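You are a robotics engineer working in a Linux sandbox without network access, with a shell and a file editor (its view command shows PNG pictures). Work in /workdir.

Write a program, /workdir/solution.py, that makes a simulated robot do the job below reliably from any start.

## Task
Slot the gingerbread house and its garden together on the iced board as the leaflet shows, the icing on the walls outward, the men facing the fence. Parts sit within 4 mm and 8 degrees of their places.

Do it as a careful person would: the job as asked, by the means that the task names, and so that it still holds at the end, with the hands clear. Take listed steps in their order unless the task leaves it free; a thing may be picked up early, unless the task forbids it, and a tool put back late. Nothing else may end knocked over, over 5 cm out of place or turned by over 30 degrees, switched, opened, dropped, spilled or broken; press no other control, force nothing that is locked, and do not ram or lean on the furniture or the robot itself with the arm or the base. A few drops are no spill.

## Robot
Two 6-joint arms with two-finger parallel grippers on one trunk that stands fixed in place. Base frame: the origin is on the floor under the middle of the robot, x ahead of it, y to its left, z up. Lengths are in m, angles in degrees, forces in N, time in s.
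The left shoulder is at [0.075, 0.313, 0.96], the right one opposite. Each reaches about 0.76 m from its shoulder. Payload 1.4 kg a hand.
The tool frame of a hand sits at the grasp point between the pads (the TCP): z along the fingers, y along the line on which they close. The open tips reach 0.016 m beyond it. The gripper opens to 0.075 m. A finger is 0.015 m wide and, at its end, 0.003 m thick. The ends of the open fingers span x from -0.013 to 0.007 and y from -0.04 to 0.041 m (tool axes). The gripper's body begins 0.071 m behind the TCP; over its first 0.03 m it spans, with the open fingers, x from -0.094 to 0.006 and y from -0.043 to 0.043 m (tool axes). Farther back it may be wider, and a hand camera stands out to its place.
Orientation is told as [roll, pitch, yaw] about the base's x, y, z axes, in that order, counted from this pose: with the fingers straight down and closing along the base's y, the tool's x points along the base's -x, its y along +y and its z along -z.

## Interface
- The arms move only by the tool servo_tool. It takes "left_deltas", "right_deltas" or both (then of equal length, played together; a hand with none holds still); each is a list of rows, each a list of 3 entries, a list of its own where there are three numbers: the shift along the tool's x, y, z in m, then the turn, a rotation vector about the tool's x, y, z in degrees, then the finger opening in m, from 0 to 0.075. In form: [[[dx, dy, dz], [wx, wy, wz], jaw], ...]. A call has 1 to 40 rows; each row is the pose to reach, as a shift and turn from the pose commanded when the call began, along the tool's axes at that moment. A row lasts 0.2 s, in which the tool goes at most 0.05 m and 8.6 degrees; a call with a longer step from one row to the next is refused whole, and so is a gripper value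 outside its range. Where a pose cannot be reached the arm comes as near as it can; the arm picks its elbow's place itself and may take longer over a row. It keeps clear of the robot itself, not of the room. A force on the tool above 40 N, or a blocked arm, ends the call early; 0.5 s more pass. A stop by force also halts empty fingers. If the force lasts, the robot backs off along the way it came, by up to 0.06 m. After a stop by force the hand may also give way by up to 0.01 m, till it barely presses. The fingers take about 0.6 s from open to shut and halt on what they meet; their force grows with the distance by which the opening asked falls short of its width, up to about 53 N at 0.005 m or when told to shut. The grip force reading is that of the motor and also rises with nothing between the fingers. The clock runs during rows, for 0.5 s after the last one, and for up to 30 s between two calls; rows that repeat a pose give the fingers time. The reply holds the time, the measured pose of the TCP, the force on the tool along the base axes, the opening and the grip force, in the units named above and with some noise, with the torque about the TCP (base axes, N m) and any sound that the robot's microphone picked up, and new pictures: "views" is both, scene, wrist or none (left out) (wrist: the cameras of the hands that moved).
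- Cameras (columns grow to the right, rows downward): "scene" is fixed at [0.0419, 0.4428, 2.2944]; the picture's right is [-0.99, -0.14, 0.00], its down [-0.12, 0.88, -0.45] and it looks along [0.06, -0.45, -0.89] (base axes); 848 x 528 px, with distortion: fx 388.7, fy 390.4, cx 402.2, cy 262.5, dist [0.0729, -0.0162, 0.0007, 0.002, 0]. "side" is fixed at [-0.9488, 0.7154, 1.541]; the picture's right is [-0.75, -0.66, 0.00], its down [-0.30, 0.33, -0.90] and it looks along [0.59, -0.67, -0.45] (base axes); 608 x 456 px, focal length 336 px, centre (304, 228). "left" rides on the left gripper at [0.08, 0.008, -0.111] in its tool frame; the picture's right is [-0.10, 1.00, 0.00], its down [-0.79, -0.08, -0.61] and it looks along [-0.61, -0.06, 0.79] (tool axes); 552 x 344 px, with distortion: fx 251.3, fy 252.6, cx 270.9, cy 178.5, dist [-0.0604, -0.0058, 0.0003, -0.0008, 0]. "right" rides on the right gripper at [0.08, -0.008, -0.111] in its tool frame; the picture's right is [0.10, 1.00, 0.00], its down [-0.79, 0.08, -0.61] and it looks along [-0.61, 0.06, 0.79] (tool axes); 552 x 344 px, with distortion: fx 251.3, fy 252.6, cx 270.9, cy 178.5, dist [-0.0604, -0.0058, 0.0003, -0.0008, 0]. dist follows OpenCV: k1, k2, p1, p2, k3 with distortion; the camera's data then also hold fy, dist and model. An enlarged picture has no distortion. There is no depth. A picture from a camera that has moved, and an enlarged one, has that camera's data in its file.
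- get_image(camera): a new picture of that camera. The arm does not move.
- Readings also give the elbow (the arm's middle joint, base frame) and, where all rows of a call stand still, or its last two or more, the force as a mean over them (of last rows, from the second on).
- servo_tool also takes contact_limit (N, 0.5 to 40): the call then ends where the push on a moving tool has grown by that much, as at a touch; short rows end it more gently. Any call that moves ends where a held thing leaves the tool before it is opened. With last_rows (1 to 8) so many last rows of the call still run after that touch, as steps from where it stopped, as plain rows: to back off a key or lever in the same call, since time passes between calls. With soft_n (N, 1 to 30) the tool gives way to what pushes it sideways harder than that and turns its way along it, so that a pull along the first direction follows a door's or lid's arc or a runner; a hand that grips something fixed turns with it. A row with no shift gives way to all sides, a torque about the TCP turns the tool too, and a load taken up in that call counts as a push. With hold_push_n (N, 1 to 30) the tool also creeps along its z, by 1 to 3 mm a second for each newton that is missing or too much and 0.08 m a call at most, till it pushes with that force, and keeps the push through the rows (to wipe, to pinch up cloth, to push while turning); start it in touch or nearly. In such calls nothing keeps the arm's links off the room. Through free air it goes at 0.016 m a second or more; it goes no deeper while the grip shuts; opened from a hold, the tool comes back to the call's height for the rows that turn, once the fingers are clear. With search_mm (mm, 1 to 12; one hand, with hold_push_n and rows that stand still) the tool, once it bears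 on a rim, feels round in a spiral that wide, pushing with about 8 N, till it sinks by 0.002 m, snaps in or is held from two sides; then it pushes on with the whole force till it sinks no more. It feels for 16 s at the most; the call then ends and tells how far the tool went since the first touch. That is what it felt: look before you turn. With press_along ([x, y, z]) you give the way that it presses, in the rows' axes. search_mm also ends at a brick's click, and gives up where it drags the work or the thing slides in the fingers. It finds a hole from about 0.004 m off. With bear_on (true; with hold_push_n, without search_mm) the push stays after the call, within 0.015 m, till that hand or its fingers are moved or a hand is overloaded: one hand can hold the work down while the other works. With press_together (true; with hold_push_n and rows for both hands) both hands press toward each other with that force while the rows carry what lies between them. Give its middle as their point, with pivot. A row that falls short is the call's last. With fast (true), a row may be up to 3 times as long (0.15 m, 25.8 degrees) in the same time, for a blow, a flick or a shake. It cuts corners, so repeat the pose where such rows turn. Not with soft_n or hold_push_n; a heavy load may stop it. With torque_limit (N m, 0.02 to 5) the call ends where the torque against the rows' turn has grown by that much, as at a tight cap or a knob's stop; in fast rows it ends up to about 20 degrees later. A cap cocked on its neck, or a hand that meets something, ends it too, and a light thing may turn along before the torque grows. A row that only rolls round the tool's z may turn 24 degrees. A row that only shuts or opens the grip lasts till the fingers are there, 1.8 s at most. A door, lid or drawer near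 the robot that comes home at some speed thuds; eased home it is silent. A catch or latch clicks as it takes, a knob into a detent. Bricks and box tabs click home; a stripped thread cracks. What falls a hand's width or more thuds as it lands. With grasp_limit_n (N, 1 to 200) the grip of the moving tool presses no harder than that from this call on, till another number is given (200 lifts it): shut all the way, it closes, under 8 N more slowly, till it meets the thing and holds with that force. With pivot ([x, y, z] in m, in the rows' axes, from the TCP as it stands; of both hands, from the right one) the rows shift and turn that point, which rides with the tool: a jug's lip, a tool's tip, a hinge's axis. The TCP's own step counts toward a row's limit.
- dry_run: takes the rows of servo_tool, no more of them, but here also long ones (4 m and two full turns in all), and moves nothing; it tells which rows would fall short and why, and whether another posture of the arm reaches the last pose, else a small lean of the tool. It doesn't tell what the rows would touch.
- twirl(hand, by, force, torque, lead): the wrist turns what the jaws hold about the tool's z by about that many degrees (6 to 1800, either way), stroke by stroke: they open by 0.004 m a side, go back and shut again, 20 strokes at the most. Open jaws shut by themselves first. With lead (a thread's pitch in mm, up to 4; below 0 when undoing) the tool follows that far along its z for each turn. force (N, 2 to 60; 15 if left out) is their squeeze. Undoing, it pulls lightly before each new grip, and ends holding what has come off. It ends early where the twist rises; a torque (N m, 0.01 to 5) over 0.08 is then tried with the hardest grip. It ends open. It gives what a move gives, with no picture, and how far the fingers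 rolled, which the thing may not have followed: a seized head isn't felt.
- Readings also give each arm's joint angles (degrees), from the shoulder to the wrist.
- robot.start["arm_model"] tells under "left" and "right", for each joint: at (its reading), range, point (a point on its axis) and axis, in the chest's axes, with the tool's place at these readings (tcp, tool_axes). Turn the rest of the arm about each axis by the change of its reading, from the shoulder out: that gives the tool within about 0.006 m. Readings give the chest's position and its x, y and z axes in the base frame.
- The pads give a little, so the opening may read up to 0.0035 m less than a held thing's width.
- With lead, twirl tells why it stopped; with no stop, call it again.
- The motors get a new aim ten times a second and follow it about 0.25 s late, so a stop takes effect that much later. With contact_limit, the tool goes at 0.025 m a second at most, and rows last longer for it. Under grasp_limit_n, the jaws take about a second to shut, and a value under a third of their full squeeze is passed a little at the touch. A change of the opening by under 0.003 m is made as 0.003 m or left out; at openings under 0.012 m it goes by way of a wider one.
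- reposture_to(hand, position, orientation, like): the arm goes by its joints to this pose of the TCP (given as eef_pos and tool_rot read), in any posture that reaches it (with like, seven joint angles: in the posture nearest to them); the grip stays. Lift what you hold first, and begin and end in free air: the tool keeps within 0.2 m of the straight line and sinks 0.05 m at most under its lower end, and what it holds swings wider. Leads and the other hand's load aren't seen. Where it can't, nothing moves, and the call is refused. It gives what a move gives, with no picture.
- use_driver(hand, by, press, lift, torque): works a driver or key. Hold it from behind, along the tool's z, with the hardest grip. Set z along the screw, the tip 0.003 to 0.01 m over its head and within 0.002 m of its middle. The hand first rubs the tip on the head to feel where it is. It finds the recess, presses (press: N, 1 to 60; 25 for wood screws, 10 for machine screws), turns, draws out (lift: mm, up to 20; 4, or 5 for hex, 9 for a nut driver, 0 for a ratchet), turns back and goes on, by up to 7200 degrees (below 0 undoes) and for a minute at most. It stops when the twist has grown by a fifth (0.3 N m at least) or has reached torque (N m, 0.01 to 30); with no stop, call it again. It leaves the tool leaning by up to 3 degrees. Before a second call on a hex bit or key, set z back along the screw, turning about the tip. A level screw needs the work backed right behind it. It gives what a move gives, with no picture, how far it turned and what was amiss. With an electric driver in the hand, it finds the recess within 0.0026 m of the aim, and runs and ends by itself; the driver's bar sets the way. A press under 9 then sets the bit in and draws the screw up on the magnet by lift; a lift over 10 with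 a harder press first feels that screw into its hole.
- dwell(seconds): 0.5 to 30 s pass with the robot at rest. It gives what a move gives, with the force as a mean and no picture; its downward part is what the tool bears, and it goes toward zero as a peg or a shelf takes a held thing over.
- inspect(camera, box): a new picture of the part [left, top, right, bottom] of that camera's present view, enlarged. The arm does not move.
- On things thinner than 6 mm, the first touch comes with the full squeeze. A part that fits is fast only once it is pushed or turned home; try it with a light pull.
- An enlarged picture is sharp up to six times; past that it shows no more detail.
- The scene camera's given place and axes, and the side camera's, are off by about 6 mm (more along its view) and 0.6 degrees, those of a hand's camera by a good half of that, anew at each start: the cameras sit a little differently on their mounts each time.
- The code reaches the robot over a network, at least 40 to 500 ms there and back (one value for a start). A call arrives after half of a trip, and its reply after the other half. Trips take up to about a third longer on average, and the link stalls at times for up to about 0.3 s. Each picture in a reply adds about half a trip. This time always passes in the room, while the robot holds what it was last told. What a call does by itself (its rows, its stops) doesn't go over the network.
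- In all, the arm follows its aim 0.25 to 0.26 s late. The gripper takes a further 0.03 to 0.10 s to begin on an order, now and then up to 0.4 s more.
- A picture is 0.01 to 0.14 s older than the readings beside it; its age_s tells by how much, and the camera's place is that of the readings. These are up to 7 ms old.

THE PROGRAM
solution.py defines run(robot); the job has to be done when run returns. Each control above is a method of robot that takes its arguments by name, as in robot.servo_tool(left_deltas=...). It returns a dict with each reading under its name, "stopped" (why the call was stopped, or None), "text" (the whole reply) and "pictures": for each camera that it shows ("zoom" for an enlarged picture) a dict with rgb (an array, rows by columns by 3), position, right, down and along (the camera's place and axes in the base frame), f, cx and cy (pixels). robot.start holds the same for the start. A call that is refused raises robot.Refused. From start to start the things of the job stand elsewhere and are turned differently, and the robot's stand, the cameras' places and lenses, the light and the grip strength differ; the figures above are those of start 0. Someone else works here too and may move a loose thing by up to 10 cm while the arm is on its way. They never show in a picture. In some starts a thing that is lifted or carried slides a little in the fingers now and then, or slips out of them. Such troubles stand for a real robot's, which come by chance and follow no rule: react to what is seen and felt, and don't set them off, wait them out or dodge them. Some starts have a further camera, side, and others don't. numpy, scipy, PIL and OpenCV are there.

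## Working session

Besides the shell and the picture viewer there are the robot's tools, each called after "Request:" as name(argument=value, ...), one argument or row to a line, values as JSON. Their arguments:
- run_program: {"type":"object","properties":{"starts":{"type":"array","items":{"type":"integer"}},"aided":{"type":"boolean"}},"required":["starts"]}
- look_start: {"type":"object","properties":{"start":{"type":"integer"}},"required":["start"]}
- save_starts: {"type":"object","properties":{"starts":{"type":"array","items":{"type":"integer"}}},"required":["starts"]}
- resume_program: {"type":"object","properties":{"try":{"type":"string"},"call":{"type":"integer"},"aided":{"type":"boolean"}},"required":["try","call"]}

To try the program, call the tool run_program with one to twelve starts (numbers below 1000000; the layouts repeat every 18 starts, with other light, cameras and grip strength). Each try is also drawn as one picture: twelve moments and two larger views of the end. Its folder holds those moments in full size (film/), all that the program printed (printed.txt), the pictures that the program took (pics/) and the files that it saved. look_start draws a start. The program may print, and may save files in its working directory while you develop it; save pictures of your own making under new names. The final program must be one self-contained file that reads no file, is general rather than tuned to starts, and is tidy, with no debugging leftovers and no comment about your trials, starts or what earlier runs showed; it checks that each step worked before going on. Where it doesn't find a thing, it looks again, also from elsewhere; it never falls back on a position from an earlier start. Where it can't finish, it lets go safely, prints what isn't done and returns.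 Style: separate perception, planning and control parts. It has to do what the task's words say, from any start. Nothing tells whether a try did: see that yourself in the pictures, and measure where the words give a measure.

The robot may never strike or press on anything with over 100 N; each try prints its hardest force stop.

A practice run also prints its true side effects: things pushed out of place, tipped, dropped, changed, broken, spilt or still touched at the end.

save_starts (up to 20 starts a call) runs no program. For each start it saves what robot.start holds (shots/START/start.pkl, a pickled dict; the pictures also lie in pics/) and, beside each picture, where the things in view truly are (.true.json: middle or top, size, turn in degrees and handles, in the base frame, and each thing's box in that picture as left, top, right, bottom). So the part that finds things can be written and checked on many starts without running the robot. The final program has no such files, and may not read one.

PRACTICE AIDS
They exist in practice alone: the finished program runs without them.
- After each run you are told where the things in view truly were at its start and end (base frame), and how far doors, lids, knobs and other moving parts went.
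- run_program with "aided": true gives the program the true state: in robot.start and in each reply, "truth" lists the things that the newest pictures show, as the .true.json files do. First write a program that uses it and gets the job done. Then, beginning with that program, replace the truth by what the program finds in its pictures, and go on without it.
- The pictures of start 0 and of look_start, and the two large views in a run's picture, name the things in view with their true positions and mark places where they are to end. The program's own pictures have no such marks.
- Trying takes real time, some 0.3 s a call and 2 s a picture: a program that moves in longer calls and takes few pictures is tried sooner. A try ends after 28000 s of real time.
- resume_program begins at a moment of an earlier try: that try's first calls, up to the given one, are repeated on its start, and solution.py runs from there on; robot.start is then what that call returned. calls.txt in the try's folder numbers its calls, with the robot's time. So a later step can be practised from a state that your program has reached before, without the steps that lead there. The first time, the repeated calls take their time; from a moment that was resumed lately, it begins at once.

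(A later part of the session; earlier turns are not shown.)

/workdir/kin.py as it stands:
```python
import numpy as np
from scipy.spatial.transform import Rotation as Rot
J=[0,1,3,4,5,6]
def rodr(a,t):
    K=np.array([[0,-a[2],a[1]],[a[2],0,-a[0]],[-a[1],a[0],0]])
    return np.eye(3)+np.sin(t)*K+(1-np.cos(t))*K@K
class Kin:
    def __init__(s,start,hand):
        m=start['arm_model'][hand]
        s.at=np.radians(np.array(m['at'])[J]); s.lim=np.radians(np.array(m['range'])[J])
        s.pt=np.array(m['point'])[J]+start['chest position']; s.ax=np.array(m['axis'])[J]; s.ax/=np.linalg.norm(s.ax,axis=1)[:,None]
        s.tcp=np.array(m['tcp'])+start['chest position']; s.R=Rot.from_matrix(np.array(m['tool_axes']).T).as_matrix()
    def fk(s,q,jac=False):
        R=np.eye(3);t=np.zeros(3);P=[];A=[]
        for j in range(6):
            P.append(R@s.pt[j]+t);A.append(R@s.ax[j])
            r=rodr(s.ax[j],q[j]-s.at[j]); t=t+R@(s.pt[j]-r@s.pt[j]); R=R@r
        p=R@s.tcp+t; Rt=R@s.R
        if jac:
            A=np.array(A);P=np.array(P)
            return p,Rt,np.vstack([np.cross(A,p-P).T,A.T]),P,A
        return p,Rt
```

```bash
cd /workdir; cat > dev.py <<'E'
import numpy as np, cv2, json, pickle
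np.set_printoptions(precision=4,suppress=True,linewidth=160)
def load(base):
    p=json.load(open(base+'.json')); p={k:(np.array(v,float) if isinstance(v,list) else v) for k,v in p.items()}
    p['rgb']=cv2.imread(base+'.png')[:,:,::-1].copy(); return p
def proj(p,P):
    q=(P-p['position'])@np.array([p['right'],p['down'],p['along']]).T
    x=q[...,0]/q[...,2];y=q[...,1]/q[...,2]
    if 'dist' in p:
        k1,k2,p1,p2,k3=p['dist']; r=x*x+y*y; g=1+k1*r+k2*r*r+k3*r**3
        x,y=x*g+2*p1*x*y+p2*(r+2*x*x),y*g+p1*(r+2*y*y)+2*p2*x*y
    return np.stack([p['cx']+p['f']*x,p['cy']+p.get('fy',p['f'])*y],-1)
def ortho(p,o,u,v,ur,vr,s):
    U,V=np.meshgrid(np.arange(ur[0],ur[1],s),np.arange(vr[1],vr[0],-s))
    uv=proj(p,np.array(o)+U[...,None]*np.array(u)+V[...,None]*np.array(v)).astype('f4')
    return cv2.remap(p['rgb'],uv[...,0]-.5,uv[...,1]-.5,cv2.INTER_CUBIC)
def grid(im,ur,vr,s,step=0.01):
    im=im.copy(); ov=im.copy()
    for a in np.arange(np.ceil(ur[0]/step),ur[1]/step)*step:
        x=int(round((a-ur[0])/s)); cv2.line(ov,(x,0),(x,im.shape[0]),(0,255,255),1); 
    for a in np.arange(np.ceil(vr[0]/step),vr[1]/step)*step:
        y=int(round((vr[1]-a)/s)); cv2.line(ov,(0,y),(im.shape[1],y),(0,255,255),1)
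    im=cv2.addWeighted(im,.7,ov,.3,0)
    for a in np.arange(np.ceil(ur[0]/step),ur[1]/step)*step:
        cv2.putText(im,'%d'%round(a*1000),(int((a-ur[0])/s)-12,12),0,.35,(255,255,0),1)
    for a in np.arange(np.ceil(vr[0]/step),vr[1]/step)*step:
        cv2.putText(im,'%d'%round(a*1000),(0,int((vr[1]-a)/s)+4),0,.35,(255,255,0),1)
    return im
def wr(n,im): cv2.imwrite(n,np.ascontiguousarray(im[:,:,::-1]))
E
cat > /tmp/d.py <<'E'
import sys; sys.path.insert(0,'/workdir')
from dev import *
p=load('runs/003_start0/pics/008_zoom'); a=np.radians(-87)
u=[np.cos(a),np.sin(a),0];v=[-np.sin(a),np.cos(a),0]
ur=(-.17,.17);vr=(-.14,.14);s=0.0003
im=ortho(p,[0.447,0.038,0.764],u,v,ur,vr,s)
wr('v/a.png',grid(im,ur,vr,s))
g=cv2.cvtColor(im,cv2.COLOR_RGB2GRAY); m=(g>150).astype('u1')
cs,h=cv2.findContours(m,cv2.RETR_CCOMP,cv2.CHAIN_APPROX_NONE)
for c in cs:
    if cv2.contourArea(c)>500:
        (x,y),(w,hh),an=cv2.minAreaRect(c); 
        if an>45: w,hh,an=hh,w,an-90
        print('%.1f %.1f  %.1f x %.1f  %.1f'%((ur[0]+x*s)*1e3,(vr[1]-y*s)*1e3,w*s*1e3,hh*s*1e3,an))
E
python3 /tmp/d.py
```

```text
-137.6 5.7  1.5 x 79.5  -0.3
-136.2 67.9  4.5 x 21.3  0.0
4.1 -5.0  285.1 x 218.9  -0.2
-79.9 -94.7  77.7 x 8.7  0.0
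95.4 -94.4  77.7 x 8.9  -0.2
-20.1 -94.8  13.2 x 13.2  45.0
35.7 -94.5  13.2 x 13.2  45.0
-62.0 -50.0  33.6 x 8.7  0.0
26.3 -22.1  8.7 x 26.7  0.0
7.4 -1.1  113.7 x 8.7  0.0
114.8 15.1  33.9 x 8.7  0.0
-100.0 29.3  29.7 x 8.4  0.0
7.3 70.3  113.4 x 8.9  -0.2
-163.7 24.7  12.6 x 230.7  0.0
```

View /workdir/v/a.png

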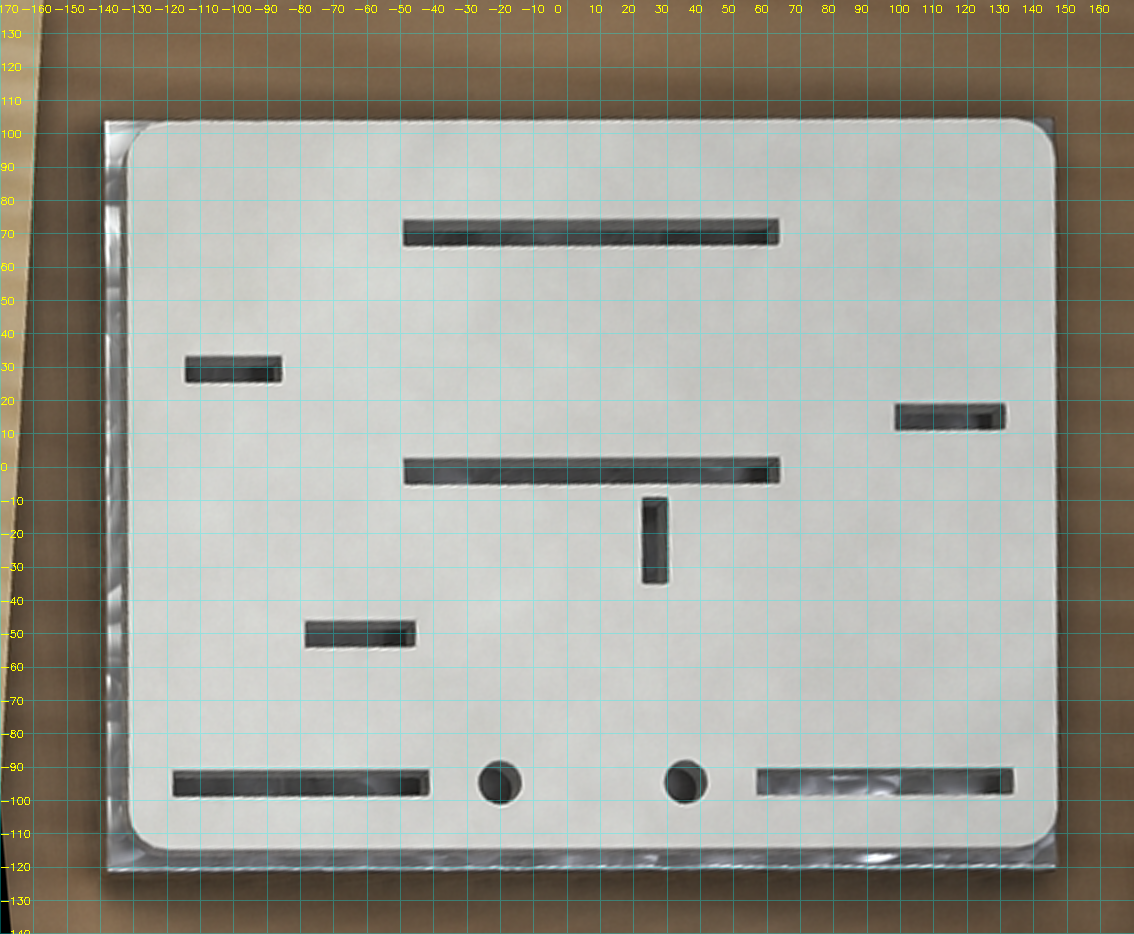

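```bash
cd /workdir
cat >> kin.py <<'E'
R0=np.diag([-1.,1,-1])
LIM=np.radians([[-148,173],[-88,118],[2,175],[-88,88],[2,178],[-118,118]])
def ik(hand,p,R):
    "vectorised; returns q (...,6) and reach slack"
    s=1 if hand=='left' else -1
    W=p-0.1663*R[...,2]-0.044*R[...,0]-np.array([0.06,0.3*s,0.96])
    az=np.arctan2(W[...,1],W[...,0]); er=np.stack([np.cos(az),np.sin(az),0*az],-1); et=np.stack([-np.sin(az),np.cos(az),0*az],-1)
    z=R[...,2]; zr=(z*er).sum(-1); zt=(z*et).sum(-1)
    phi=np.arctan2(zr,-z[...,2]); psi=np.arcsin(np.clip(zt,-1,1))
    r=np.hypot(W[...,0],W[...,1])-0.02-0.074*np.sin(phi); h=W[...,2]+0.074*np.cos(phi)
    a=0.264;b=np.hypot(.245,.06); D=np.hypot(r,h); c=(D*D-a*a-b*b)/(2*a*b); e=np.arccos(np.clip(c,-1,1))
    q2=np.arctan2(r,h)-np.arctan2(b*np.sin(e),a+b*np.cos(e)); q3=e+np.arctan2(.06,.245)
    q4=np.pi-q2-q3-phi
    x0=-(er*np.cos(phi)[...,None]+np.array([0,0,1.])*np.sin(phi)[...,None]); y0=np.cross(z,x0)
    roll=np.arctan2((R[...,0]*y0).sum(-1),(R[...,0]*x0).sum(-1))
    q=np.stack([-s*az,q2,q3,q4,np.pi/2+s*psi,-s*roll],-1)
    return q,a+b-D
def margin(hand,p,R):
    q,sl=ik(hand,p,R); m=np.degrees(np.minimum(q-LIM[:,0],LIM[:,1]-q)).min(-1)
    return np.minimum(m,sl*1000)
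E
cat > /tmp/e.py <<'E'
import sys; sys.path.insert(0,'/workdir')
from kin import *; from dev import *
s=pickle.load(open('shots/0/start.pkl','rb'))
for h in('left','right'):
    k=Kin(s,h); q=np.radians([20,30,80,50,110,40]); p,R=k.fk(q); print(np.degrees(ik(h,p,R)[0]))
TH=np.arange(-90,91,5)
def Rs(yaw): return Rot.from_euler('xyz',np.stack([0*TH,TH,0*TH+yaw],1),degrees=True).as_matrix()@R0
def ok(h,p,yaw,up):
    R=Rs(yaw); return (margin(h,np.array(p),R)>4)&(margin(h,np.array(p)+[0,0,up],R)>4)
def rng(m):
    t=TH[m]; return '[%3d %3d]'%(t.min(),t.max()) if len(t) else '[  --   ]'
# name, hand, truth name, grasp height over foot, place uv, foot z, facing dir angle in board frame, lift
parts=[('dg','left','door gable',.11,(0,4),.752,-90,.03),('wg','right','window gable',.11,(0,76),.752,90,.03),
('wl+','left','gingerbread wall',.06,(-42,40),.764,180,.07),('wl-','left','gingerbread wall',.06,(42,40),.764,0,.07),
('wr+','right','gingerbread wall',.06,(-42,40),.764,180,.07),('wr-','right','gingerbread wall',.06,(42,40),.764,0,.07),
('door','left','gingerbread door',.047,(19,-17),.752,180,.03),('st','left','short tree biscuit',.055,(-108,34.5),.752,-90,.03),('tt','right','tall tree biscuit',.07,(-108,34.5),.764,0,.06)]
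for i in range(18):
    t=json.load(open(f'shots/{i}/pics/000_scene.true.json'))['things']
    B=t[0]; a=np.radians(B['yaw']); print('--',i,B['centre'][:2],B['yaw'])
    if i not in (0,4,6,8,13,17): continue
    for n,h,tn,gh,uv,fz,face,up in parts:
        c=[x for x in t if x['name']==tn]; c=c[0] if h=='left' else c[-1]
        pp=[c['centre'][0],c['centre'][1],.745+gh]; f0=c['yaw']-90
        pl=[B['centre'][0]+(uv[0]*np.cos(a)-uv[1]*np.sin(a))/1e3,B['centre'][1]+(uv[0]*np.sin(a)+uv[1]*np.cos(a))/1e3,fz+gh]; f1=B['yaw']+face
        o='  %-5s'%n
        for sg in(90,-90):
            A=ok(h,pp,f0+sg,.03);Bm=ok(h,pl,f1+sg,up); o+=' | pick%s place%s both%s'%(rng(A),rng(Bm),rng(A&Bm))
        print(o)
E
python3 /tmp/e.py
```

```text
[ 19.9967  30.0042  80.0001  49.9974 109.9989  39.9992]
[ 20.0029  30.0084  79.9839  50.0089 109.9992  39.9998]
-- 0 [0.447, 0.038] -87.0
  dg    | pick[ 10  45] place[-90  -5] both[  --   ] | pick[-45 -30] place[  --   ] both[  --   ]
  wg    | pick[  --   ] place[-90 -45] both[  --   ] | pick[  --   ] place[  --   ] both[  --   ]
  wl+   | pick[-40  70] place[  --   ] both[  --   ] | pick[-70  35] place[-85  -5] both[-70  -5]
  wl-   | pick[-40  70] place[-90 -20] both[-40 -20] | pick[-70  35] place[  --   ] both[  --   ]
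  wr+   | pick[-50  55] place[  --   ] both[  --   ] | pick[-55  55] place[-90 -35] both[-55 -35]
  wr-   | pick[-50  55] place[-85 -20] both[-50 -20] | pick[-55  55] place[  --   ] both[  --   ]
  door  | pick[-50  65] place[  --   ] both[  --   ] | pick[-50  65] place[-85   5] both[-50   5]
  st    | pick[-50  10] place[-80  20] both[-50  10] | pick[-25  45] place[-15  80] both[-15  45]
  tt    | pick[ -5  70] place[-90 -50] both[  --   ] | pick[-75 -15] place[  --   ] both[  --   ]
-- 1 [0.384, -0.027] -88.0
-- 2 [0.404, 0.038] -85.0
-- 3 [0.433, -0.01] -93.0
-- 4 [0.428, 0.06] 180.0
  dg    | pick[-25  65] place[  --   ] both[  --   ] | pick[-65  20] place[-85   0] both[-65   0]
  wg    | pick[-55  50] place[-85  -5] both[-55  -5] | pick[-50  55] place[  --   ] both[  --   ]
  wl+   | pick[-35  75] place[ 35  40] both[ 35  40] | pick[-65  45] place[-90 -10] both[-65 -10]
  wl-   | pick[-35  75] place[-85   5] both[-35   5] | pick[-65  45] place[  --   ] both[  --   ]
  wr+   | pick[-50  65] place[-90 -20] both[-50 -20] | pick[-45  70] place[  --   ] both[  --   ]
  wr-   | pick[-50  65] place[  --   ] both[  --   ] | pick[-45  70] place[-85   0] both[-45   0]
  door  | pick[-45  70] place[ 10  70] both[ 10  70] | pick[-50  70] place[-85  25] both[-50  25]
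  st    | pick[-60  40] place[  --   ] both[  --   ] | pick[-45  60] place[-90 -20] both[-45 -20]
  tt    | pick[-30  80] place[  --   ] both[  --   ] | pick[-75  35] place[-90 -45] both[-75 -45]
-- 5 [0.444, -0.012] -85.0
-- 6 [0.484, -0.084] 12.0
  dg    | pick[  --   ] place[-90 -40] both[  --   ] | pick[  --   ] place[  --   ] both[  --   ]
  wg    | pick[  --   ] place[  --   ] both[  --   ] | pick[  --   ] place[-85 -15] both[  --   ]
  wl+   | pick[-50  25] place[-85 -15] both[-50 -15] | pick[-35  45] place[  --   ] both[  --   ]
  wl-   | pick[-50  25] place[  --   ] both[  --   ] | pick[-35  45] place[-90 -35] both[-35 -35]
  wr+   | pick[-75  10] place[-15  80] both[-15  10] | pick[-25  75] place[-80  10] both[-25  10]
  wr-   | pick[-75  10] place[-80 -35] both[-75 -35] | pick[-25  75] place[ 15  80] both[ 15  75]
  door  | pick[-70  35] place[-90 -35] both[-70 -35] | pick[-35  75] place[  --   ] both[  --   ]
  st    | pick[  --   ] place[-90   5] both[  --   ] | pick[  --   ] place[  0  70] both[  --   ]
  tt    | pick[  --   ] place[-80  25] both[  --   ] | pick[  --   ] place[-10  80] both[  --   ]
-- 7 [0.456, -0.011] -89.0
-- 8 [0.541, 0.041] -86.0
  dg    | pick[  --   ] place[-90 -35] both[  --   ] | pick[  --   ] place[ 20  45] both[  --   ]
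  wg    | pick[  --   ] place[-90 -85] both[  --   ] | pick[  --   ] place[  --   ] both[  --   ]
  wl+   | pick[-25  60] place[  --   ] both[  --   ] | pick[-65  10] place[-90 -30] both[-65 -30]
  wl-   | pick[-25  60] place[-90 -40] both[  --   ] | pick[-65  10] place[  --   ] both[  --   ]
  wr+   | pick[-50  55] place[  --   ] both[  --   ] | pick[-55  45] place[-90 -50] both[-55 -50]
  wr-   | pick[-50  55] place[-90 -40] both[-50 -40] | pick[-55  45] place[  --   ] both[  --   ]
  door  | pick[-50  60] place[  --   ] both[  --   ] | pick[-55  55] place[-90 -20] both[-55 -20]
  st    | pick[  --   ] place[-80 -20] both[  --   ] | pick[  --   ] place[  0  80] both[  --   ]
  tt    | pick[ 15  55] place[-90 -65] both[  --   ] | pick[-70 -40] place[  --   ] both[  --   ]
-- 9 [0.396, -0.035] -172.0
-- 10 [0.332, 0.061] 180.0
-- 11 [0.463, -0.032] -179.0
-- 12 [0.328, -0.015] -178.0
-- 13 [0.493, -0.126] -16.0
  dg    | pick[  --   ] place[-90 -40] both[  --   ] | pick[  --   ] place[  --   ] both[  --   ]
  wg    | pick[  --   ] place[  --   ] both[  --   ] | pick[  --   ] place[-90 -20] both[  --   ]
  wl+   | pick[-65  10] place[-90 -40] both[-65 -40] | pick[-25  60] place[ 20  65] both[ 20  60]
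  wl-   | pick[-65  10] place[  --   ] both[  --   ] | pick[-25  60] place[-90 -85] both[  --   ]
  wr+   | pick[-80 -20] place[  --   ] both[  --   ] | pick[  0  80] place[-85  -5] both[  --   ]
  wr-   | pick[-80 -20] place[-90 -20] both[-80 -20] | pick[  0  80] place[  --   ] both[  --   ]
  door  | pick[-80  20] place[-90 -70] both[-80 -70] | pick[-25  80] place[  --   ] both[  --   ]
  st    | pick[-80 -80] place[-85  -5] both[-80 -80] | pick[  --   ] place[  --   ] both[  --   ]
  tt    | pick[  --   ] place[-80   5] both[  --   ] | pick[  --   ] place[  --   ] both[  --   ]
-- 14 [0.376, -0.021] -82.0
-- 15 [0.343, 0.038] -14.0
-- 16 [0.443, 0.089] -87.0
-- 17 [0.503, -0.016] -90.0
  dg    | pick[  --   ] place[-90 -30] both[  --   ] | pick[  --   ] place[  --   ] both[  --   ]
  wg    | pick[  --   ] place[-90 -60] both[  --   ] | pick[  --   ] place[ 45  55] both[  --   ]
  wl+   | pick[-50  60] place[  --   ] both[  --   ] | pick[-60  50] place[-90 -25] both[-60 -25]
  wl-   | pick[-50  60] place[-90 -40] both[-50 -40] | pick[-60  50] place[  --   ] both[  --   ]
  wr+   | pick[-70  30] place[  --   ] both[  --   ] | pick[-40  70] place[-90 -35] both[-40 -35]
  wr-   | pick[-70  30] place[-85 -25] both[-70 -25] | pick[-40  70] place[  --   ] both[  --   ]
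  door  | pick[-60  55] place[  --   ] both[  --   ] | pick[-40  70] place[-90 -20] both[-40 -20]
  st    | pick[-65  -5] place[-85 -15] both[-65 -15] | pick[-15  60] place[ -5  80] both[ -5  60]
  tt    | pick[-15  35] place[-90 -45] both[  --   ] | pick[-40   0] place[  --   ] both[  --   ]
```

```bash
cd /workdir
cat > explib.py <<'E'
import numpy as np, cv2, json, pickle
from scipy.spatial.transform import Rotation as Rot
np.set_printoptions(precision=4,suppress=True,linewidth=200)
def rot_of(rpy): return Rot.from_euler('xyz',rpy,degrees=True).as_matrix()@R0
def rpy_of(R): return Rot.from_matrix(R@R0.T).as_euler('xyz',degrees=True)
def save(n,p):
    cv2.imwrite(n+'.png',p['rgb'][:,:,::-1])
    json.dump({k:(v.tolist() if hasattr(v,'tolist') else v) for k,v in p.items() if k!='rgb'},open(n+'.json','w'))
def zoom_at(robot,hand,pic,P,w,name):
    q=np.array([pic['right'],pic['down'],pic['along']])@(np.array(P)-pic['position'])
    u=pic['cx']+pic['f']*q[0]/q[2]; v=pic['cy']+pic['f']*q[1]/q[2]
    H,W=pic['rgb'].shape[:2]; h=w*H/W
    u=np.clip(u,w/2,W-w/2); v=np.clip(v,h/2,H-h/2)
    r=robot.inspect(camera=hand,box=[int(u-w/2),int(v-h/2),int(u+w/2),int(v+h/2)]); save(name,r['pictures']['zoom']); return r
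class Arm:
    def __init__(s,robot,hand):
        s.robot=robot; s.hand=hand; s.r=robot.start; s.k=Kin(robot.start,hand); s.p=np.array(s.r[hand+'_eef_pos']); s.R=rot_of(s.r[hand+'_tool_rot']); s.jaw=0.075
    def play(s,poses,views='none',**kw):
        while poses:
            part,poses=poses[:40],poses[40:]
            rows=[[(s.R.T@(p-s.p)).tolist(),Rot.from_matrix(s.R.T@R).as_rotvec(degrees=True).tolist(),s.jaw] for p,R in part]
            s.r=s.robot.servo_tool(**{s.hand+'_deltas':rows},views=views if not poses else 'none',**kw)
            s.p,s.R=part[-1]
            if s.r['stopped'] or 'short' in s.r['text']: print('!!',s.r['stopped'],[l for l in s.r['text'].split('\n') if 'short' in l])
        return s.r
    def go(s,p,o,jaw=None,step=0.03,hold=1,**kw):
        R=rot_of(o) if np.ndim(o)==1 else o; p=np.array(p,float)
        if jaw is not None: s.jaw=jaw
        w=Rot.from_matrix(s.R.T@R).as_rotvec()
        n=int(max(1,np.ceil(max(np.linalg.norm(p-s.p)/step,np.degrees(np.linalg.norm(w))/7))))
        poses=[(s.p+(p-s.p)*t,s.R@Rot.from_rotvec(w*t).as_matrix()) for t in np.minimum(1,np.arange(1,n+hold+1)/n)]
        m=min(margin(s.hand,a,b) for a,b in poses)
        if m<0.5: raise Exception('unreachable %s %s %.1f'%(p,o,m))
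        return s.play(poses,**kw)
    def goq(s,q,jaw=None,hold=1,**kw):
        if jaw is not None: s.jaw=jaw
        q0=ik(s.hand,s.p,s.R)[0]; n=int(max(1,np.ceil(np.degrees(np.abs(q-q0)).sum()/7)))
        return s.play([s.k.fk(q0+(q-q0)*t) for t in np.minimum(1,np.arange(1,n+hold+1)/n)],**kw)
    def gj(s,p,o,**kw):
        R=rot_of(o) if np.ndim(o)==1 else o
        if margin(s.hand,np.array(p),R)<0.5: raise Exception('unreachable %s %s'%(p,o))
        return s.goq(ik(s.hand,np.array(p),R)[0],**kw)
    def qm(s): return ik(s.hand,np.array(s.r[s.hand+'_eef_pos']),rot_of(s.r[s.hand+'_tool_rot']))[0]
    def show(s,tag):
        r=s.r;h=s.hand
        e=(np.array(r[h+'_eef_pos'])-s.p)*1000; qc=np.degrees(ik(h,s.p,s.R)[0])
        print(tag,r['time_s'],r[h+'_eef_pos'],'err',np.round(e,1),'dq',np.round(np.array(r[h+'_joint angles'])[J]-qc,2),r[h+'_ft_force'],r[h+'_grip_width'],r['stopped'])
E
cat kin.py explib.py > solution.py; cat >> solution.py <<'E'
def run(robot):
    L=Arm(robot,'left'); R=Arm(robot,'right')
    def tr(r):
        r=robot.get_image(camera='scene'); print([(t['name'][-8:],t['centre'],t['yaw']) for t in r['truth'][:3]])
    L.gj([0.28,0.27,0.9],[0,0,0],jaw=0); L.show('a')
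    L.go([0.28,0.27,0.769],[0,0,0],step=0.015); L.show('a')
    for x in np.arange(0.29,0.39,0.01):
        L.go([x,0.27,0.769],[0,0,0],step=0.004); L.show('pushL')
    tr(0)
    L.go([0.33,0.27,0.9],[0,0,0])
    R.gj([0.28,-0.265,0.9],[0,0,0],jaw=0); R.go([0.28,-0.265,0.769],[0,0,0],step=0.015)
    for x in np.arange(0.30,0.41,0.01):
        R.go([x,-0.265,0.769],[0,0,0],step=0.004); R.show('pushR')
    tr(0)
    R.go([0.33,-0.265,0.9],[0,0,0])
    L.gj([0.29,0.13,0.9],[0,-15,0]); L.go([0.29,0.13,0.772],[0,-15,0],step=0.015)
    for x in np.arange(0.31,0.47,0.015):
        L.go([x,0.13,0.772],[0,-15,0],step=0.004); L.show('pushB')
    tr(0)
    L.go([0.35,0.15,0.9],[0,-15,0])
E
```

```text
(no output)
```

Request:
run_program(
  starts=[0],
  aided=true,
)

```text
start 0: the program ran to its end; ended at 82 s after 45 calls; force stops 0; side effects: none; picture: runs/007_start0/film.png
truly, at the start (base frame, m): iced cake board middle [0.447, 0.038, 0.752], turned -87.0 degrees; door gable middle [0.564, 0.375, 0.807], turned -90.0 degrees; window gable middle [0.561, -0.329, 0.807], turned -94.0 degrees; gingerbread wall middle [0.504, 0.375, 0.781], turned -90.0 degrees; gingerbread wall middle [0.501, -0.325, 0.781], turned -94.0 degrees; gingerbread door middle [0.449, 0.305, 0.774], turned -90.0 degrees; short tree biscuit middle [0.564, 0.26, 0.779], turned -90.0 degrees; tall tree biscuit middle [0.569, -0.214, 0.788], turned -94.0 degrees; gingerbread man middle [0.504, 0.26, 0.784], turned -90.0 degrees; gingerbread man middle [0.509, -0.21, 0.784], turned -94.0 degrees; gingerbread fence middle [0.449, 0.39, 0.768], turned -90.0 degrees; gingerbread fence middle [0.445, -0.336, 0.768], turned -94.0 degrees; short peppermint stick middle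 [0.449, 0.24, 0.775], turned -90.0 degrees; short peppermint stick middle [0.455, -0.186, 0.775], turned -94.0 degrees; gingerbread roof middle [0.374, 0.375, 0.769], turned -90.0 degrees; gingerbread roof middle [0.322, -0.351, 0.769], turned 27.0 degrees
truly, at the end (base frame, m): iced cake board middle [0.515, 0.004, 0.752], turned -107.0 degrees; door gable middle [0.564, 0.375, 0.807], turned -90.0 degrees; window gable middle [0.618, -0.339, 0.807], turned -97.0 degrees; gingerbread wall middle [0.504, 0.375, 0.781], turned -90.0 degrees; gingerbread wall middle [0.559, -0.332, 0.781], turned -97.0 degrees; gingerbread door middle [0.449, 0.305, 0.774], turned -90.0 degrees; short tree biscuit middle [0.564, 0.26, 0.779], turned -90.0 degrees; tall tree biscuit middle [0.632, -0.225, 0.788], turned -97.0 degrees; gingerbread man middle [0.504, 0.26, 0.784], turned -90.0 degrees; gingerbread man middle [0.572, -0.218, 0.784], turned -97.0 degrees; gingerbread fence middle [0.449, 0.39, 0.768], turned -90.0 degrees; gingerbread fence middle [0.502, -0.34, 0.768], turned -97.0 degrees; short peppermint stick middle [0.449, 0.24, 0.775], turned -90.0 degrees; short peppermint stick middle [0.52, -0.191, 0.775], turned -97.0 degrees; gingerbread roof middle [0.374, 0.375, 0.769], turned -90.0 degrees; gingerbread roof middle [0.379, -0.349, 0.769], turned 24.0 degrees
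7] dq [ 0.73 -0.65  1.96  4.38 -0.5   1.03] [-6.3, 0.9, 1.1] 0.0 None
pushR 43.1 [0.3176, -0.2633, 0.7721] err [-32.4   1.7   3.1] dq [ 0.52 -0.42  1.72  5.01 -0.8   0.82] [-5.1, 0.5, 1.2] 0.0 None
pushR 44.6 [0.3195, -0.2634, 0.7726] err [-40.5   1.6   3.6] dq [ 0.59 -0.71  2.62  5.69 -0.8   0.89] [-8.1, 1.5, 1.5] 0.0 None
pushR 46.2 [0.3437, -0.262, 0.7722] err [-26.3   3.    3.2] dq [ 0.55 -0.72  1.69  3.93 -0.8   0.75] [-5.5, 0.7, -0.3] 0.0 None
pushR 47.7 [0.3444, -0.262, 0.7727] err [-35.6   3.    3.7] dq [ 0.71 -0.75  2.33  5.02 -0.8   0.91] [-7.5, 0.5, 2.2] 0.0 None
pushR 49.2 [0.3593, -0.2622, 0.7725] err [-30.7   2.8   3.5] dq [ 0.55 -0.81  2.14  4.27 -0.8   0.75] [-7.0, 0.0, 0.9] 0.0 None
pushR 50.8 [0.3708, -0.2611, 0.7728] err [-29.2   3.9   3.8] dq [ 0.69 -0.69  1.73  4.56 -0.8   0.89] [-6.4, 0.2, 1.0] 0.0 None
[('ke board', [0.447, 0.038, 0.752], -87.0), ('or gable', [0.564, 0.375, 0.807], -90.0), ('ow gable', [0.618, -0.339, 0.807], -97.0)]
pushB 61.8 [0.3073, 0.1286, 0.7743] err [-2.7 -1.4  2.3] dq [ 0.33 -1.1   1.02 -0.64 -0.18  0.54] [-1.6, 0.5, 1.1] 0.0 None
pushB 63.5 [0.3142, 0.1294, 0.7738] err [-10.8  -0.6   1.8] dq [ 0.77 -1.18  1.28  0.8  -0.65  0.76] [-3.6, 0.5, 2.4] 0.0 None
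pushB 65.2 [0.3152, 0.1303, 0.7733] err [-24.8   0.3   1.3] dq [ 1.19 -1.29  1.56  3.32 -1.93  0.96] [-6.8, -0.6, 3.8] 0.0 None
pushB 66.9 [0.3261, 0.1331, 0.7732] err [-28.9   3.1   1.2] dq [ 0.8  -1.44  1.87  4.23 -2.24  0.65] [-6.0, 0.1, 4.1] 0.0 None
pushB 68.7 [0.3388, 0.1347, 0.7735] err [-31.2   4.7   1.5] dq [ 0.82 -1.33  1.72  5.02 -2.06  0.65] [-6.2, 1.5, 4.8] 0.0 None
pushB 70.4 [0.3522, 0.1359, 0.7733] err [-32.8   5.9   1.3] dq [ 0.75 -1.57  2.12  5.11 -1.7   0.56] [-7.6, 1.1, 5.1] 0.0 None
pushB 72.2 [0.3686, 0.1373, 0.7736] err [-31.4   7.3   1.6] dq [ 0.6  -1.46  1.86  5.38 -1.26  0.39] [-7.0, 1.7, 5.2] 0.0 None
pushB 73.9 [0.3831, 0.1374, 0.774] err [-31.9   7.4   2. ] dq [ 0.58 -1.52  1.97  5.43 -1.13  0.34] [-7.5, 1.3, 4.2] 0.0 None
pushB 75.7 [0.4008, 0.1364, 0.7744] err [-29.2   6.4   2.4] dq [ 0.49 -1.55  1.87  4.96 -0.91  0.34] [-6.6, 2.5, 4.0] 0.0 None
pushB 77.4 [0.4153, 0.1365, 0.7748] err [-29.7   6.5   2.8] dq [ 0.55 -1.56  1.87  5.16 -0.71  0.37] [-6.4, 1.2, 4.2] 0.0 None
pushB 79.1 [0.4331, 0.1348, 0.7755] err [-26.9   4.8   3.5] dq [ 0.55 -1.58  1.81  4.62 -0.62  0.45] [-7.8, 2.0, 3.7] 0.0 None
[('ke board', [0.515, 0.004, 0.752], -107.0), ('or gable', [0.564, 0.375, 0.807], -90.0), ('ow gable', [0.618, -0.339, 0.807], -97.0)]
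```

```bash
cd /workdir; head -20 runs/007_start0/printed.txt | cut -c1-150
```

```text
a 4.7 [0.2798, 0.2716, 0.8985] err [-0.2  1.6 -1.4] dq [-0.48  0.92 -0.44  0.52 -0.3  -0.98] [2.5, 0.5, 0.8] 0.0 None
a 7.4 [0.282, 0.2706, 0.7739] err [2.  0.6 4.9] dq [-0.28 -1.02 -0.23  0.85 -0.3  -0.58] [0.1, 1.1, 1.2] 0.0 None
pushL 8.9 [0.2869, 0.2703, 0.7698] err [-3.1  0.3  0.8] dq [-0.15 -0.88  0.96 -0.38 -0.3  -0.45] [-1.8, -0.4, 1.2] 0.0 None
pushL 10.5 [0.2994, 0.2693, 0.7705] err [-0.6 -0.7  1.5] dq [ 0.07 -0.94  0.89 -0.65 -0.3  -0.23] [-1.8, 0.6, 1.1] 0.0 None
pushL 12.0 [0.3067, 0.2693, 0.77] err [-3.3 -0.7  1. ] dq [ 0.07 -0.89  0.96 -0.37 -0.3  -0.13] [-2.7, 0.0, 0.4] 0.0 None
pushL 13.6 [0.3084, 0.2696, 0.7707] err [-11.6  -0.4   1.7] dq [ 0.16 -0.74  1.17  1.27 -0.3   0.06] [-3.9, 1.3, 1.1] 0.0 None
pushL 15.1 [0.3251, 0.2683, 0.7722] err [-4.9 -1.7  3.2] dq [ 0.24 -1.    0.72  0.58 -0.3   0.24] [-2.0, -0.3, 1.0] 0.0 None
pushL 16.6 [0.335, 0.2682, 0.7725] err [-5.  -1.8  3.5] dq [ 0.21 -1.07  0.83  0.64 -0.3   0.31] [-2.7, -0.2, 1.3] 0.0 None
pushL 18.1 [0.3438, 0.268, 0.7718] err [-6.2 -2.   2.8] dq [ 0.27 -1.05  1.08  0.46 -0.3   0.47] [-2.1, -0.1, 1.4] 0.0 None
pushL 19.7 [0.3573, 0.2674, 0.7722] err [-2.7 -2.6  3.2] dq [ 0.32 -1.04  0.79 -0.05 -0.3   0.52] [-3.1, -0.3, 1.7] 0.0 None
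pushL 21.2 [0.3665, 0.2673, 0.7719] err [-3.5 -2.7  2.9] dq [ 0.36 -1.05  0.86  0.09 -0.3   0.56] [-2.7, 0.5, 0.9] 0.0 None
pushL 22.7 [0.3783, 0.2663, 0.7722] err [-1.7 -3.7  3.2] dq [ 0.49 -1.08  0.9  -0.42 -0.3   0.69] [-2.7, -1.3, 0.0] 0.0 None
pushL 24.3 [0.3904, 0.2661, 0.7723] err [ 0.4 -3.9  3.3] dq [ 0.41 -1.03  0.81 -0.57 -0.3   0.61] [-3.5, -0.1, 1.1] 0.0 None
[('ke board', [0.447, 0.038, 0.752], -87.0), ('or gable', [0.564, 0.375, 0.807], -90.0), ('ow gable', [0.561, -0.329, 0.807], -94.0)]
pushR 35.4 [0.2979, -0.2635, 0.7694] err [-2.1  1.5  0.4] dq [ 0.17 -0.72  0.94 -0.61 -0.3   0.37] [-1.6, -1.1, 0.0] 0.0 None
pushR 37.0 [0.306, -0.2629, 0.7697] err [-4.   2.1  0.7] dq [ 0.31 -0.77  1.   -0.33 -0.2   0.61] [-2.8, -0.3, 0.4] 0.0 None
pushR 38.5 [0.3072, -0.2631, 0.7706] err [-12.8   1.9   1.6] dq [ 0.53 -0.73  1.31  1.32 -0.2   0.73] [-3.9, 0.5, 1.1] 0.0 None
pushR 40.0 [0.308, -0.2629, 0.7712] err [-22.    2.1   2.2] dq [ 0.64 -0.78  1.76  2.72 -0.3   0.94] [-4.5, 0.6, 1.3] 0.0 None
pushR 41.6 [0.3088, -0.2632, 0.7717] err [-31.2   1.8   2.7] dq [ 0.73 -0.65  1.96  4.38 -0.5   1.03] [-6.3, 0.9, 1.1] 0.0 None
pushR 43.1 [0.3176, -0.2633, 0.7721] err [-32.4   1.7   3.1] dq [ 0.52 -0.42  1.72  5.01 -0.8   0.82] [-5.1, 0.5, 1.2] 0.0 None
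```

```bash
cd /workdir
cat kin.py explib.py > solution.py; cat >> solution.py <<'E'
def run(robot):
    L=Arm(robot,'left'); R=Arm(robot,'right')
    def tr(r):
        r=robot.get_image(camera='scene'); print([(t['name'][-8:],t['centre'],t['yaw']) for t in r['truth'][:3]])
    L.gj([0.28,0.27,0.9],[0,0,0],jaw=0)
    L.go([0.28,0.27,0.758],[0,0,0],step=0.015); L.show('a')
    for x in np.arange(0.30,0.42,0.02):
        L.go([x,0.27,0.758],[0,0,0],step=0.004); L.show('pushL')
    tr(0)
    L.go([0.29,0.27,0.77],[0,0,0]);L.go([0.29,0.27,0.9],[0,0,0])
    R.gj([0.28,-0.265,0.9],[0,0,0],jaw=0); R.go([0.28,-0.265,0.764],[0,0,0],step=0.015)
    R.go([0.45,-0.265,0.764],[0,0,0],step=0.004); R.show('pushR')
    tr(0)
    R.go([0.36,-0.265,0.77],[0,0,0]);R.go([0.33,-0.265,0.9],[0,0,0])
    L.gj([0.29,0.16,0.9],[0,-15,0]); L.go([0.29,0.16,0.77],[0,-15,0],step=0.015)
    L.go([0.52,0.15,0.77],[0,-15,0],step=0.004); L.show('pushB')
    L.go([0.56,0.10,0.77],[0,-25,0],step=0.004); L.show('pushB')
    tr(0)
    L.go([0.4,0.17,0.9],[0,-15,0])
E
```

```text
(no output)
```

Request:
run_program(
  starts=[0],
  aided=true,
)

```text
start 0: the program ran to its end; ended at 72 s after 25 calls; force stops 0; side effects: none; picture: runs/008_start0/film.png
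truly, at the start (base frame, m): iced cake board middle [0.447, 0.038, 0.752], turned -87.0 degrees; door gable middle [0.564, 0.375, 0.807], turned -90.0 degrees; window gable middle [0.561, -0.329, 0.807], turned -94.0 degrees; gingerbread wall middle [0.504, 0.375, 0.781], turned -90.0 degrees; gingerbread wall middle [0.501, -0.325, 0.781], turned -94.0 degrees; gingerbread door middle [0.449, 0.305, 0.774], turned -90.0 degrees; short tree biscuit middle [0.564, 0.26, 0.779], turned -90.0 degrees; tall tree biscuit middle [0.569, -0.214, 0.788], turned -94.0 degrees; gingerbread man middle [0.504, 0.26, 0.784], turned -90.0 degrees; gingerbread man middle [0.509, -0.21, 0.784], turned -94.0 degrees; gingerbread fence middle [0.449, 0.39, 0.768], turned -90.0 degrees; gingerbread fence middle [0.445, -0.336, 0.768], turned -94.0 degrees; short peppermint stick middle [0.449, 0.24, 0.775], turned -90.0 degrees; short peppermint stick middle [0.455, -0.186, 0.775], turned -94.0 degrees; gingerbread roof middle [0.374, 0.375, 0.769], turned -90.0 degrees; gingerbread roof middle [0.322, -0.351, 0.769], turned 27.0 degrees
truly, at the end (base frame, m): iced cake board middle [0.558, -0.003, 0.752], turned -117.0 degrees; door gable middle [0.614, 0.408, 0.807], turned -81.0 degrees; window gable middle [0.666, -0.362, 0.807], turned -99.0 degrees; gingerbread wall middle [0.555, 0.398, 0.781], turned -81.0 degrees; gingerbread wall middle [0.607, -0.352, 0.781], turned -99.0 degrees; gingerbread door middle [0.512, 0.321, 0.774], turned -81.0 degrees; short tree biscuit middle [0.633, 0.295, 0.779], turned -81.0 degrees; tall tree biscuit middle [0.685, -0.249, 0.788], turned -99.0 degrees; gingerbread man middle [0.573, 0.285, 0.784], turned -81.0 degrees; gingerbread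 man middle [0.626, -0.239, 0.784], turned -99.0 degrees; gingerbread fence middle [0.498, 0.405, 0.768], turned -81.0 degrees; gingerbread fence middle [0.55, -0.358, 0.768], turned -100.0 degrees; short peppermint stick middle [0.522, 0.257, 0.775], turned -81.0 degrees; short peppermint stick middle [0.575, -0.211, 0.775], turned -99.0 degrees; gingerbread roof middle [0.427, 0.378, 0.769], turned -81.0 degrees; gingerbread roof middle [0.426, -0.361, 0.769], turned 22.0 degrees
a 7.6 [0.2822, 0.2706, 0.7628] err [2.2 0.6 4.8] dq [-0.28 -1.08 -0.22  0.81 -0.3  -0.58] [0.0, 1.1, 1.2] 0.0 None
pushL 9.6 [0.2952, 0.27, 0.7593] err [-4.8  0.   1.3] dq [-0.03 -0.83  1.02  0.01 -0.3  -0.23] [-2.3, -0.6, 1.3] 0.0 None
pushL 11.9 [0.2984, 0.2706, 0.7601] err [-21.6   0.6   2.1] dq [ 0.16 -0.69  1.72  2.57 -0.3   0.06] [-4.3, 0.3, 1.6] 0.0 None
pushL 14.0 [0.3144, 0.2694, 0.7615] err [-25.6  -0.6   3.5] dq [ 0.41 -0.69  1.59  3.79 -0.3   0.31] [-5.1, -0.8, 1.6] 0.0 None
pushL 16.1 [0.3381, 0.2678, 0.763] err [-21.9  -2.2   5. ] dq [ 0.52 -1.04  1.47  3.57 -0.4   0.62] [-5.5, 0.2, 2.7] 0.0 None
pushL 18.3 [0.3564, 0.2671, 0.7638] err [-23.6  -2.9   5.8] dq [ 0.49 -0.98  1.38  4.09 -0.6   0.69] [-5.5, -0.7, 2.7] 0.0 None
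pushL 20.4 [0.3757, 0.267, 0.7644] err [-24.3  -3.    6.4] dq [ 0.43 -1.12  1.48  4.24 -0.7   0.63] [-6.0, -1.1, 2.6] 0.0 None
[('ke board', [0.447, 0.038, 0.752], -87.0), ('or gable', [0.614, 0.408, 0.807], -81.0), ('ow gable', [0.561, -0.329, 0.807], -94.0)]
pushR 41.8 [0.4196, -0.261, 0.7697] err [-30.4   4.    5.7] dq [ 0.49 -0.87  1.76  5.11 -0.9   0.69] [-7.4, 0.8, 2.7] 0.0 None
[('ke board', [0.447, 0.038, 0.752], -87.0), ('or gable', [0.614, 0.408, 0.807], -81.0), ('ow gable', [0.667, -0.344, 0.807], -98.0)]
pushB 65.1 [0.4786, 0.1643, 0.7771] err [-41.4  14.3   7.1] dq [ 0.22 -1.92  1.96  9.05  0.79 -0.  ] [-10.3, 2.9, 4.9] 0.0 None
pushB 69.5 [0.5081, 0.1461, 0.7769] err [-51.9  46.1   6.9] dq [-1.27 -2.29  1.45 15.05  3.47 -1.91] [-10.4, 6.3, 11.3] 0.0 None
[('ke board', [0.555, -0.002, 0.752], -116.0), ('or gable', [0.614, 0.408, 0.807], -81.0), ('ow gable', [0.666, -0.36, 0.807], -99.0)]
```

```bash
cd /workdir
cat kin.py explib.py > solution.py; cat >> solution.py <<'E'
def run(robot):
    A={'left':Arm(robot,'left'),'right':Arm(robot,'right')}
    T=robot.start['truth']
    for h,o,s in(('left','right',1),('right','left',-1)):
        a,b=A[h],A[o]
        a.gj([0.3,0.35*s,0.98],[0,0,0])
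        b.gj([0.3,-0.3*s,0.98],[0,0,0])
        b.gj([0.36,-0.06*s,0.92],[0,-35,80*s],jaw=0.075)
        k=0
        for t in T[1:]:
            if t['centre'][1]*s<0 or 'stick' in t['name']: continue
            k+=1
            n=h[0]+'_'+t['name'].replace('gingerbread ','').replace(' ','')
            if h=='right' and t['name'][12:] in('man','fence','wall'): continue
            c=np.array(t['centre']); c[2]=t['foot_top_z'][1]-0.012
            O=[0,0,t['yaw']+90-90*s]
            if 'roof' in n:
                if h=='right': continue
                c[2]=0.782; O=[0,0,0]
            a.gj([c[0],c[1],0.93],O,jaw=0.045,hold=2)
            a.go(c+[0,0,0.03],O,step=0.02,views='wrist'); save(n+'_pre',a.r['pictures'][h])
            a.go(c,O,step=0.01); a.go(c,O,jaw=0,hold=4,grasp_limit_n=20); a.show(n)
            a.go([c[0]-0.01*0,c[1],0.90],O,step=0.01)
            a.gj([0.33,0.25*s,0.98],[0,0,-45*s])
            if 'roof' in n: a.gj([0.36,0.12*s,0.90],[-60,0,0],hold=2,views='wrist')
            else: a.gj([0.35,0.04*s,0.90],[0,0,0],hold=2,views='wrist')
            save(n+'_own',a.r['pictures'][h]); a.show(n)
            r=robot.get_image(camera=o); pic=r['pictures'][o]; save(n+'_full',pic)
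            hh=t['size'][2] if 'roof' not in n else 0.02
            zoom_at(robot,o,pic,np.array(a.r[h+'_eef_pos'])-[0,0,hh/2-0.012],max(0.11,t['size'][0]*1.5,hh*2.1)/0.22*251,n+'_zoom')
            a.gj([0.33,0.25*s,0.98],[0,0,0]); a.gj([0.17,0.52*s,0.95],[0,0,30*s]); a.go(a.p,a.R,jaw=0.06,hold=3)
        b.gj([0.3,-0.3*s,0.98],[0,0,0])
E
```

```text
(no output)
```

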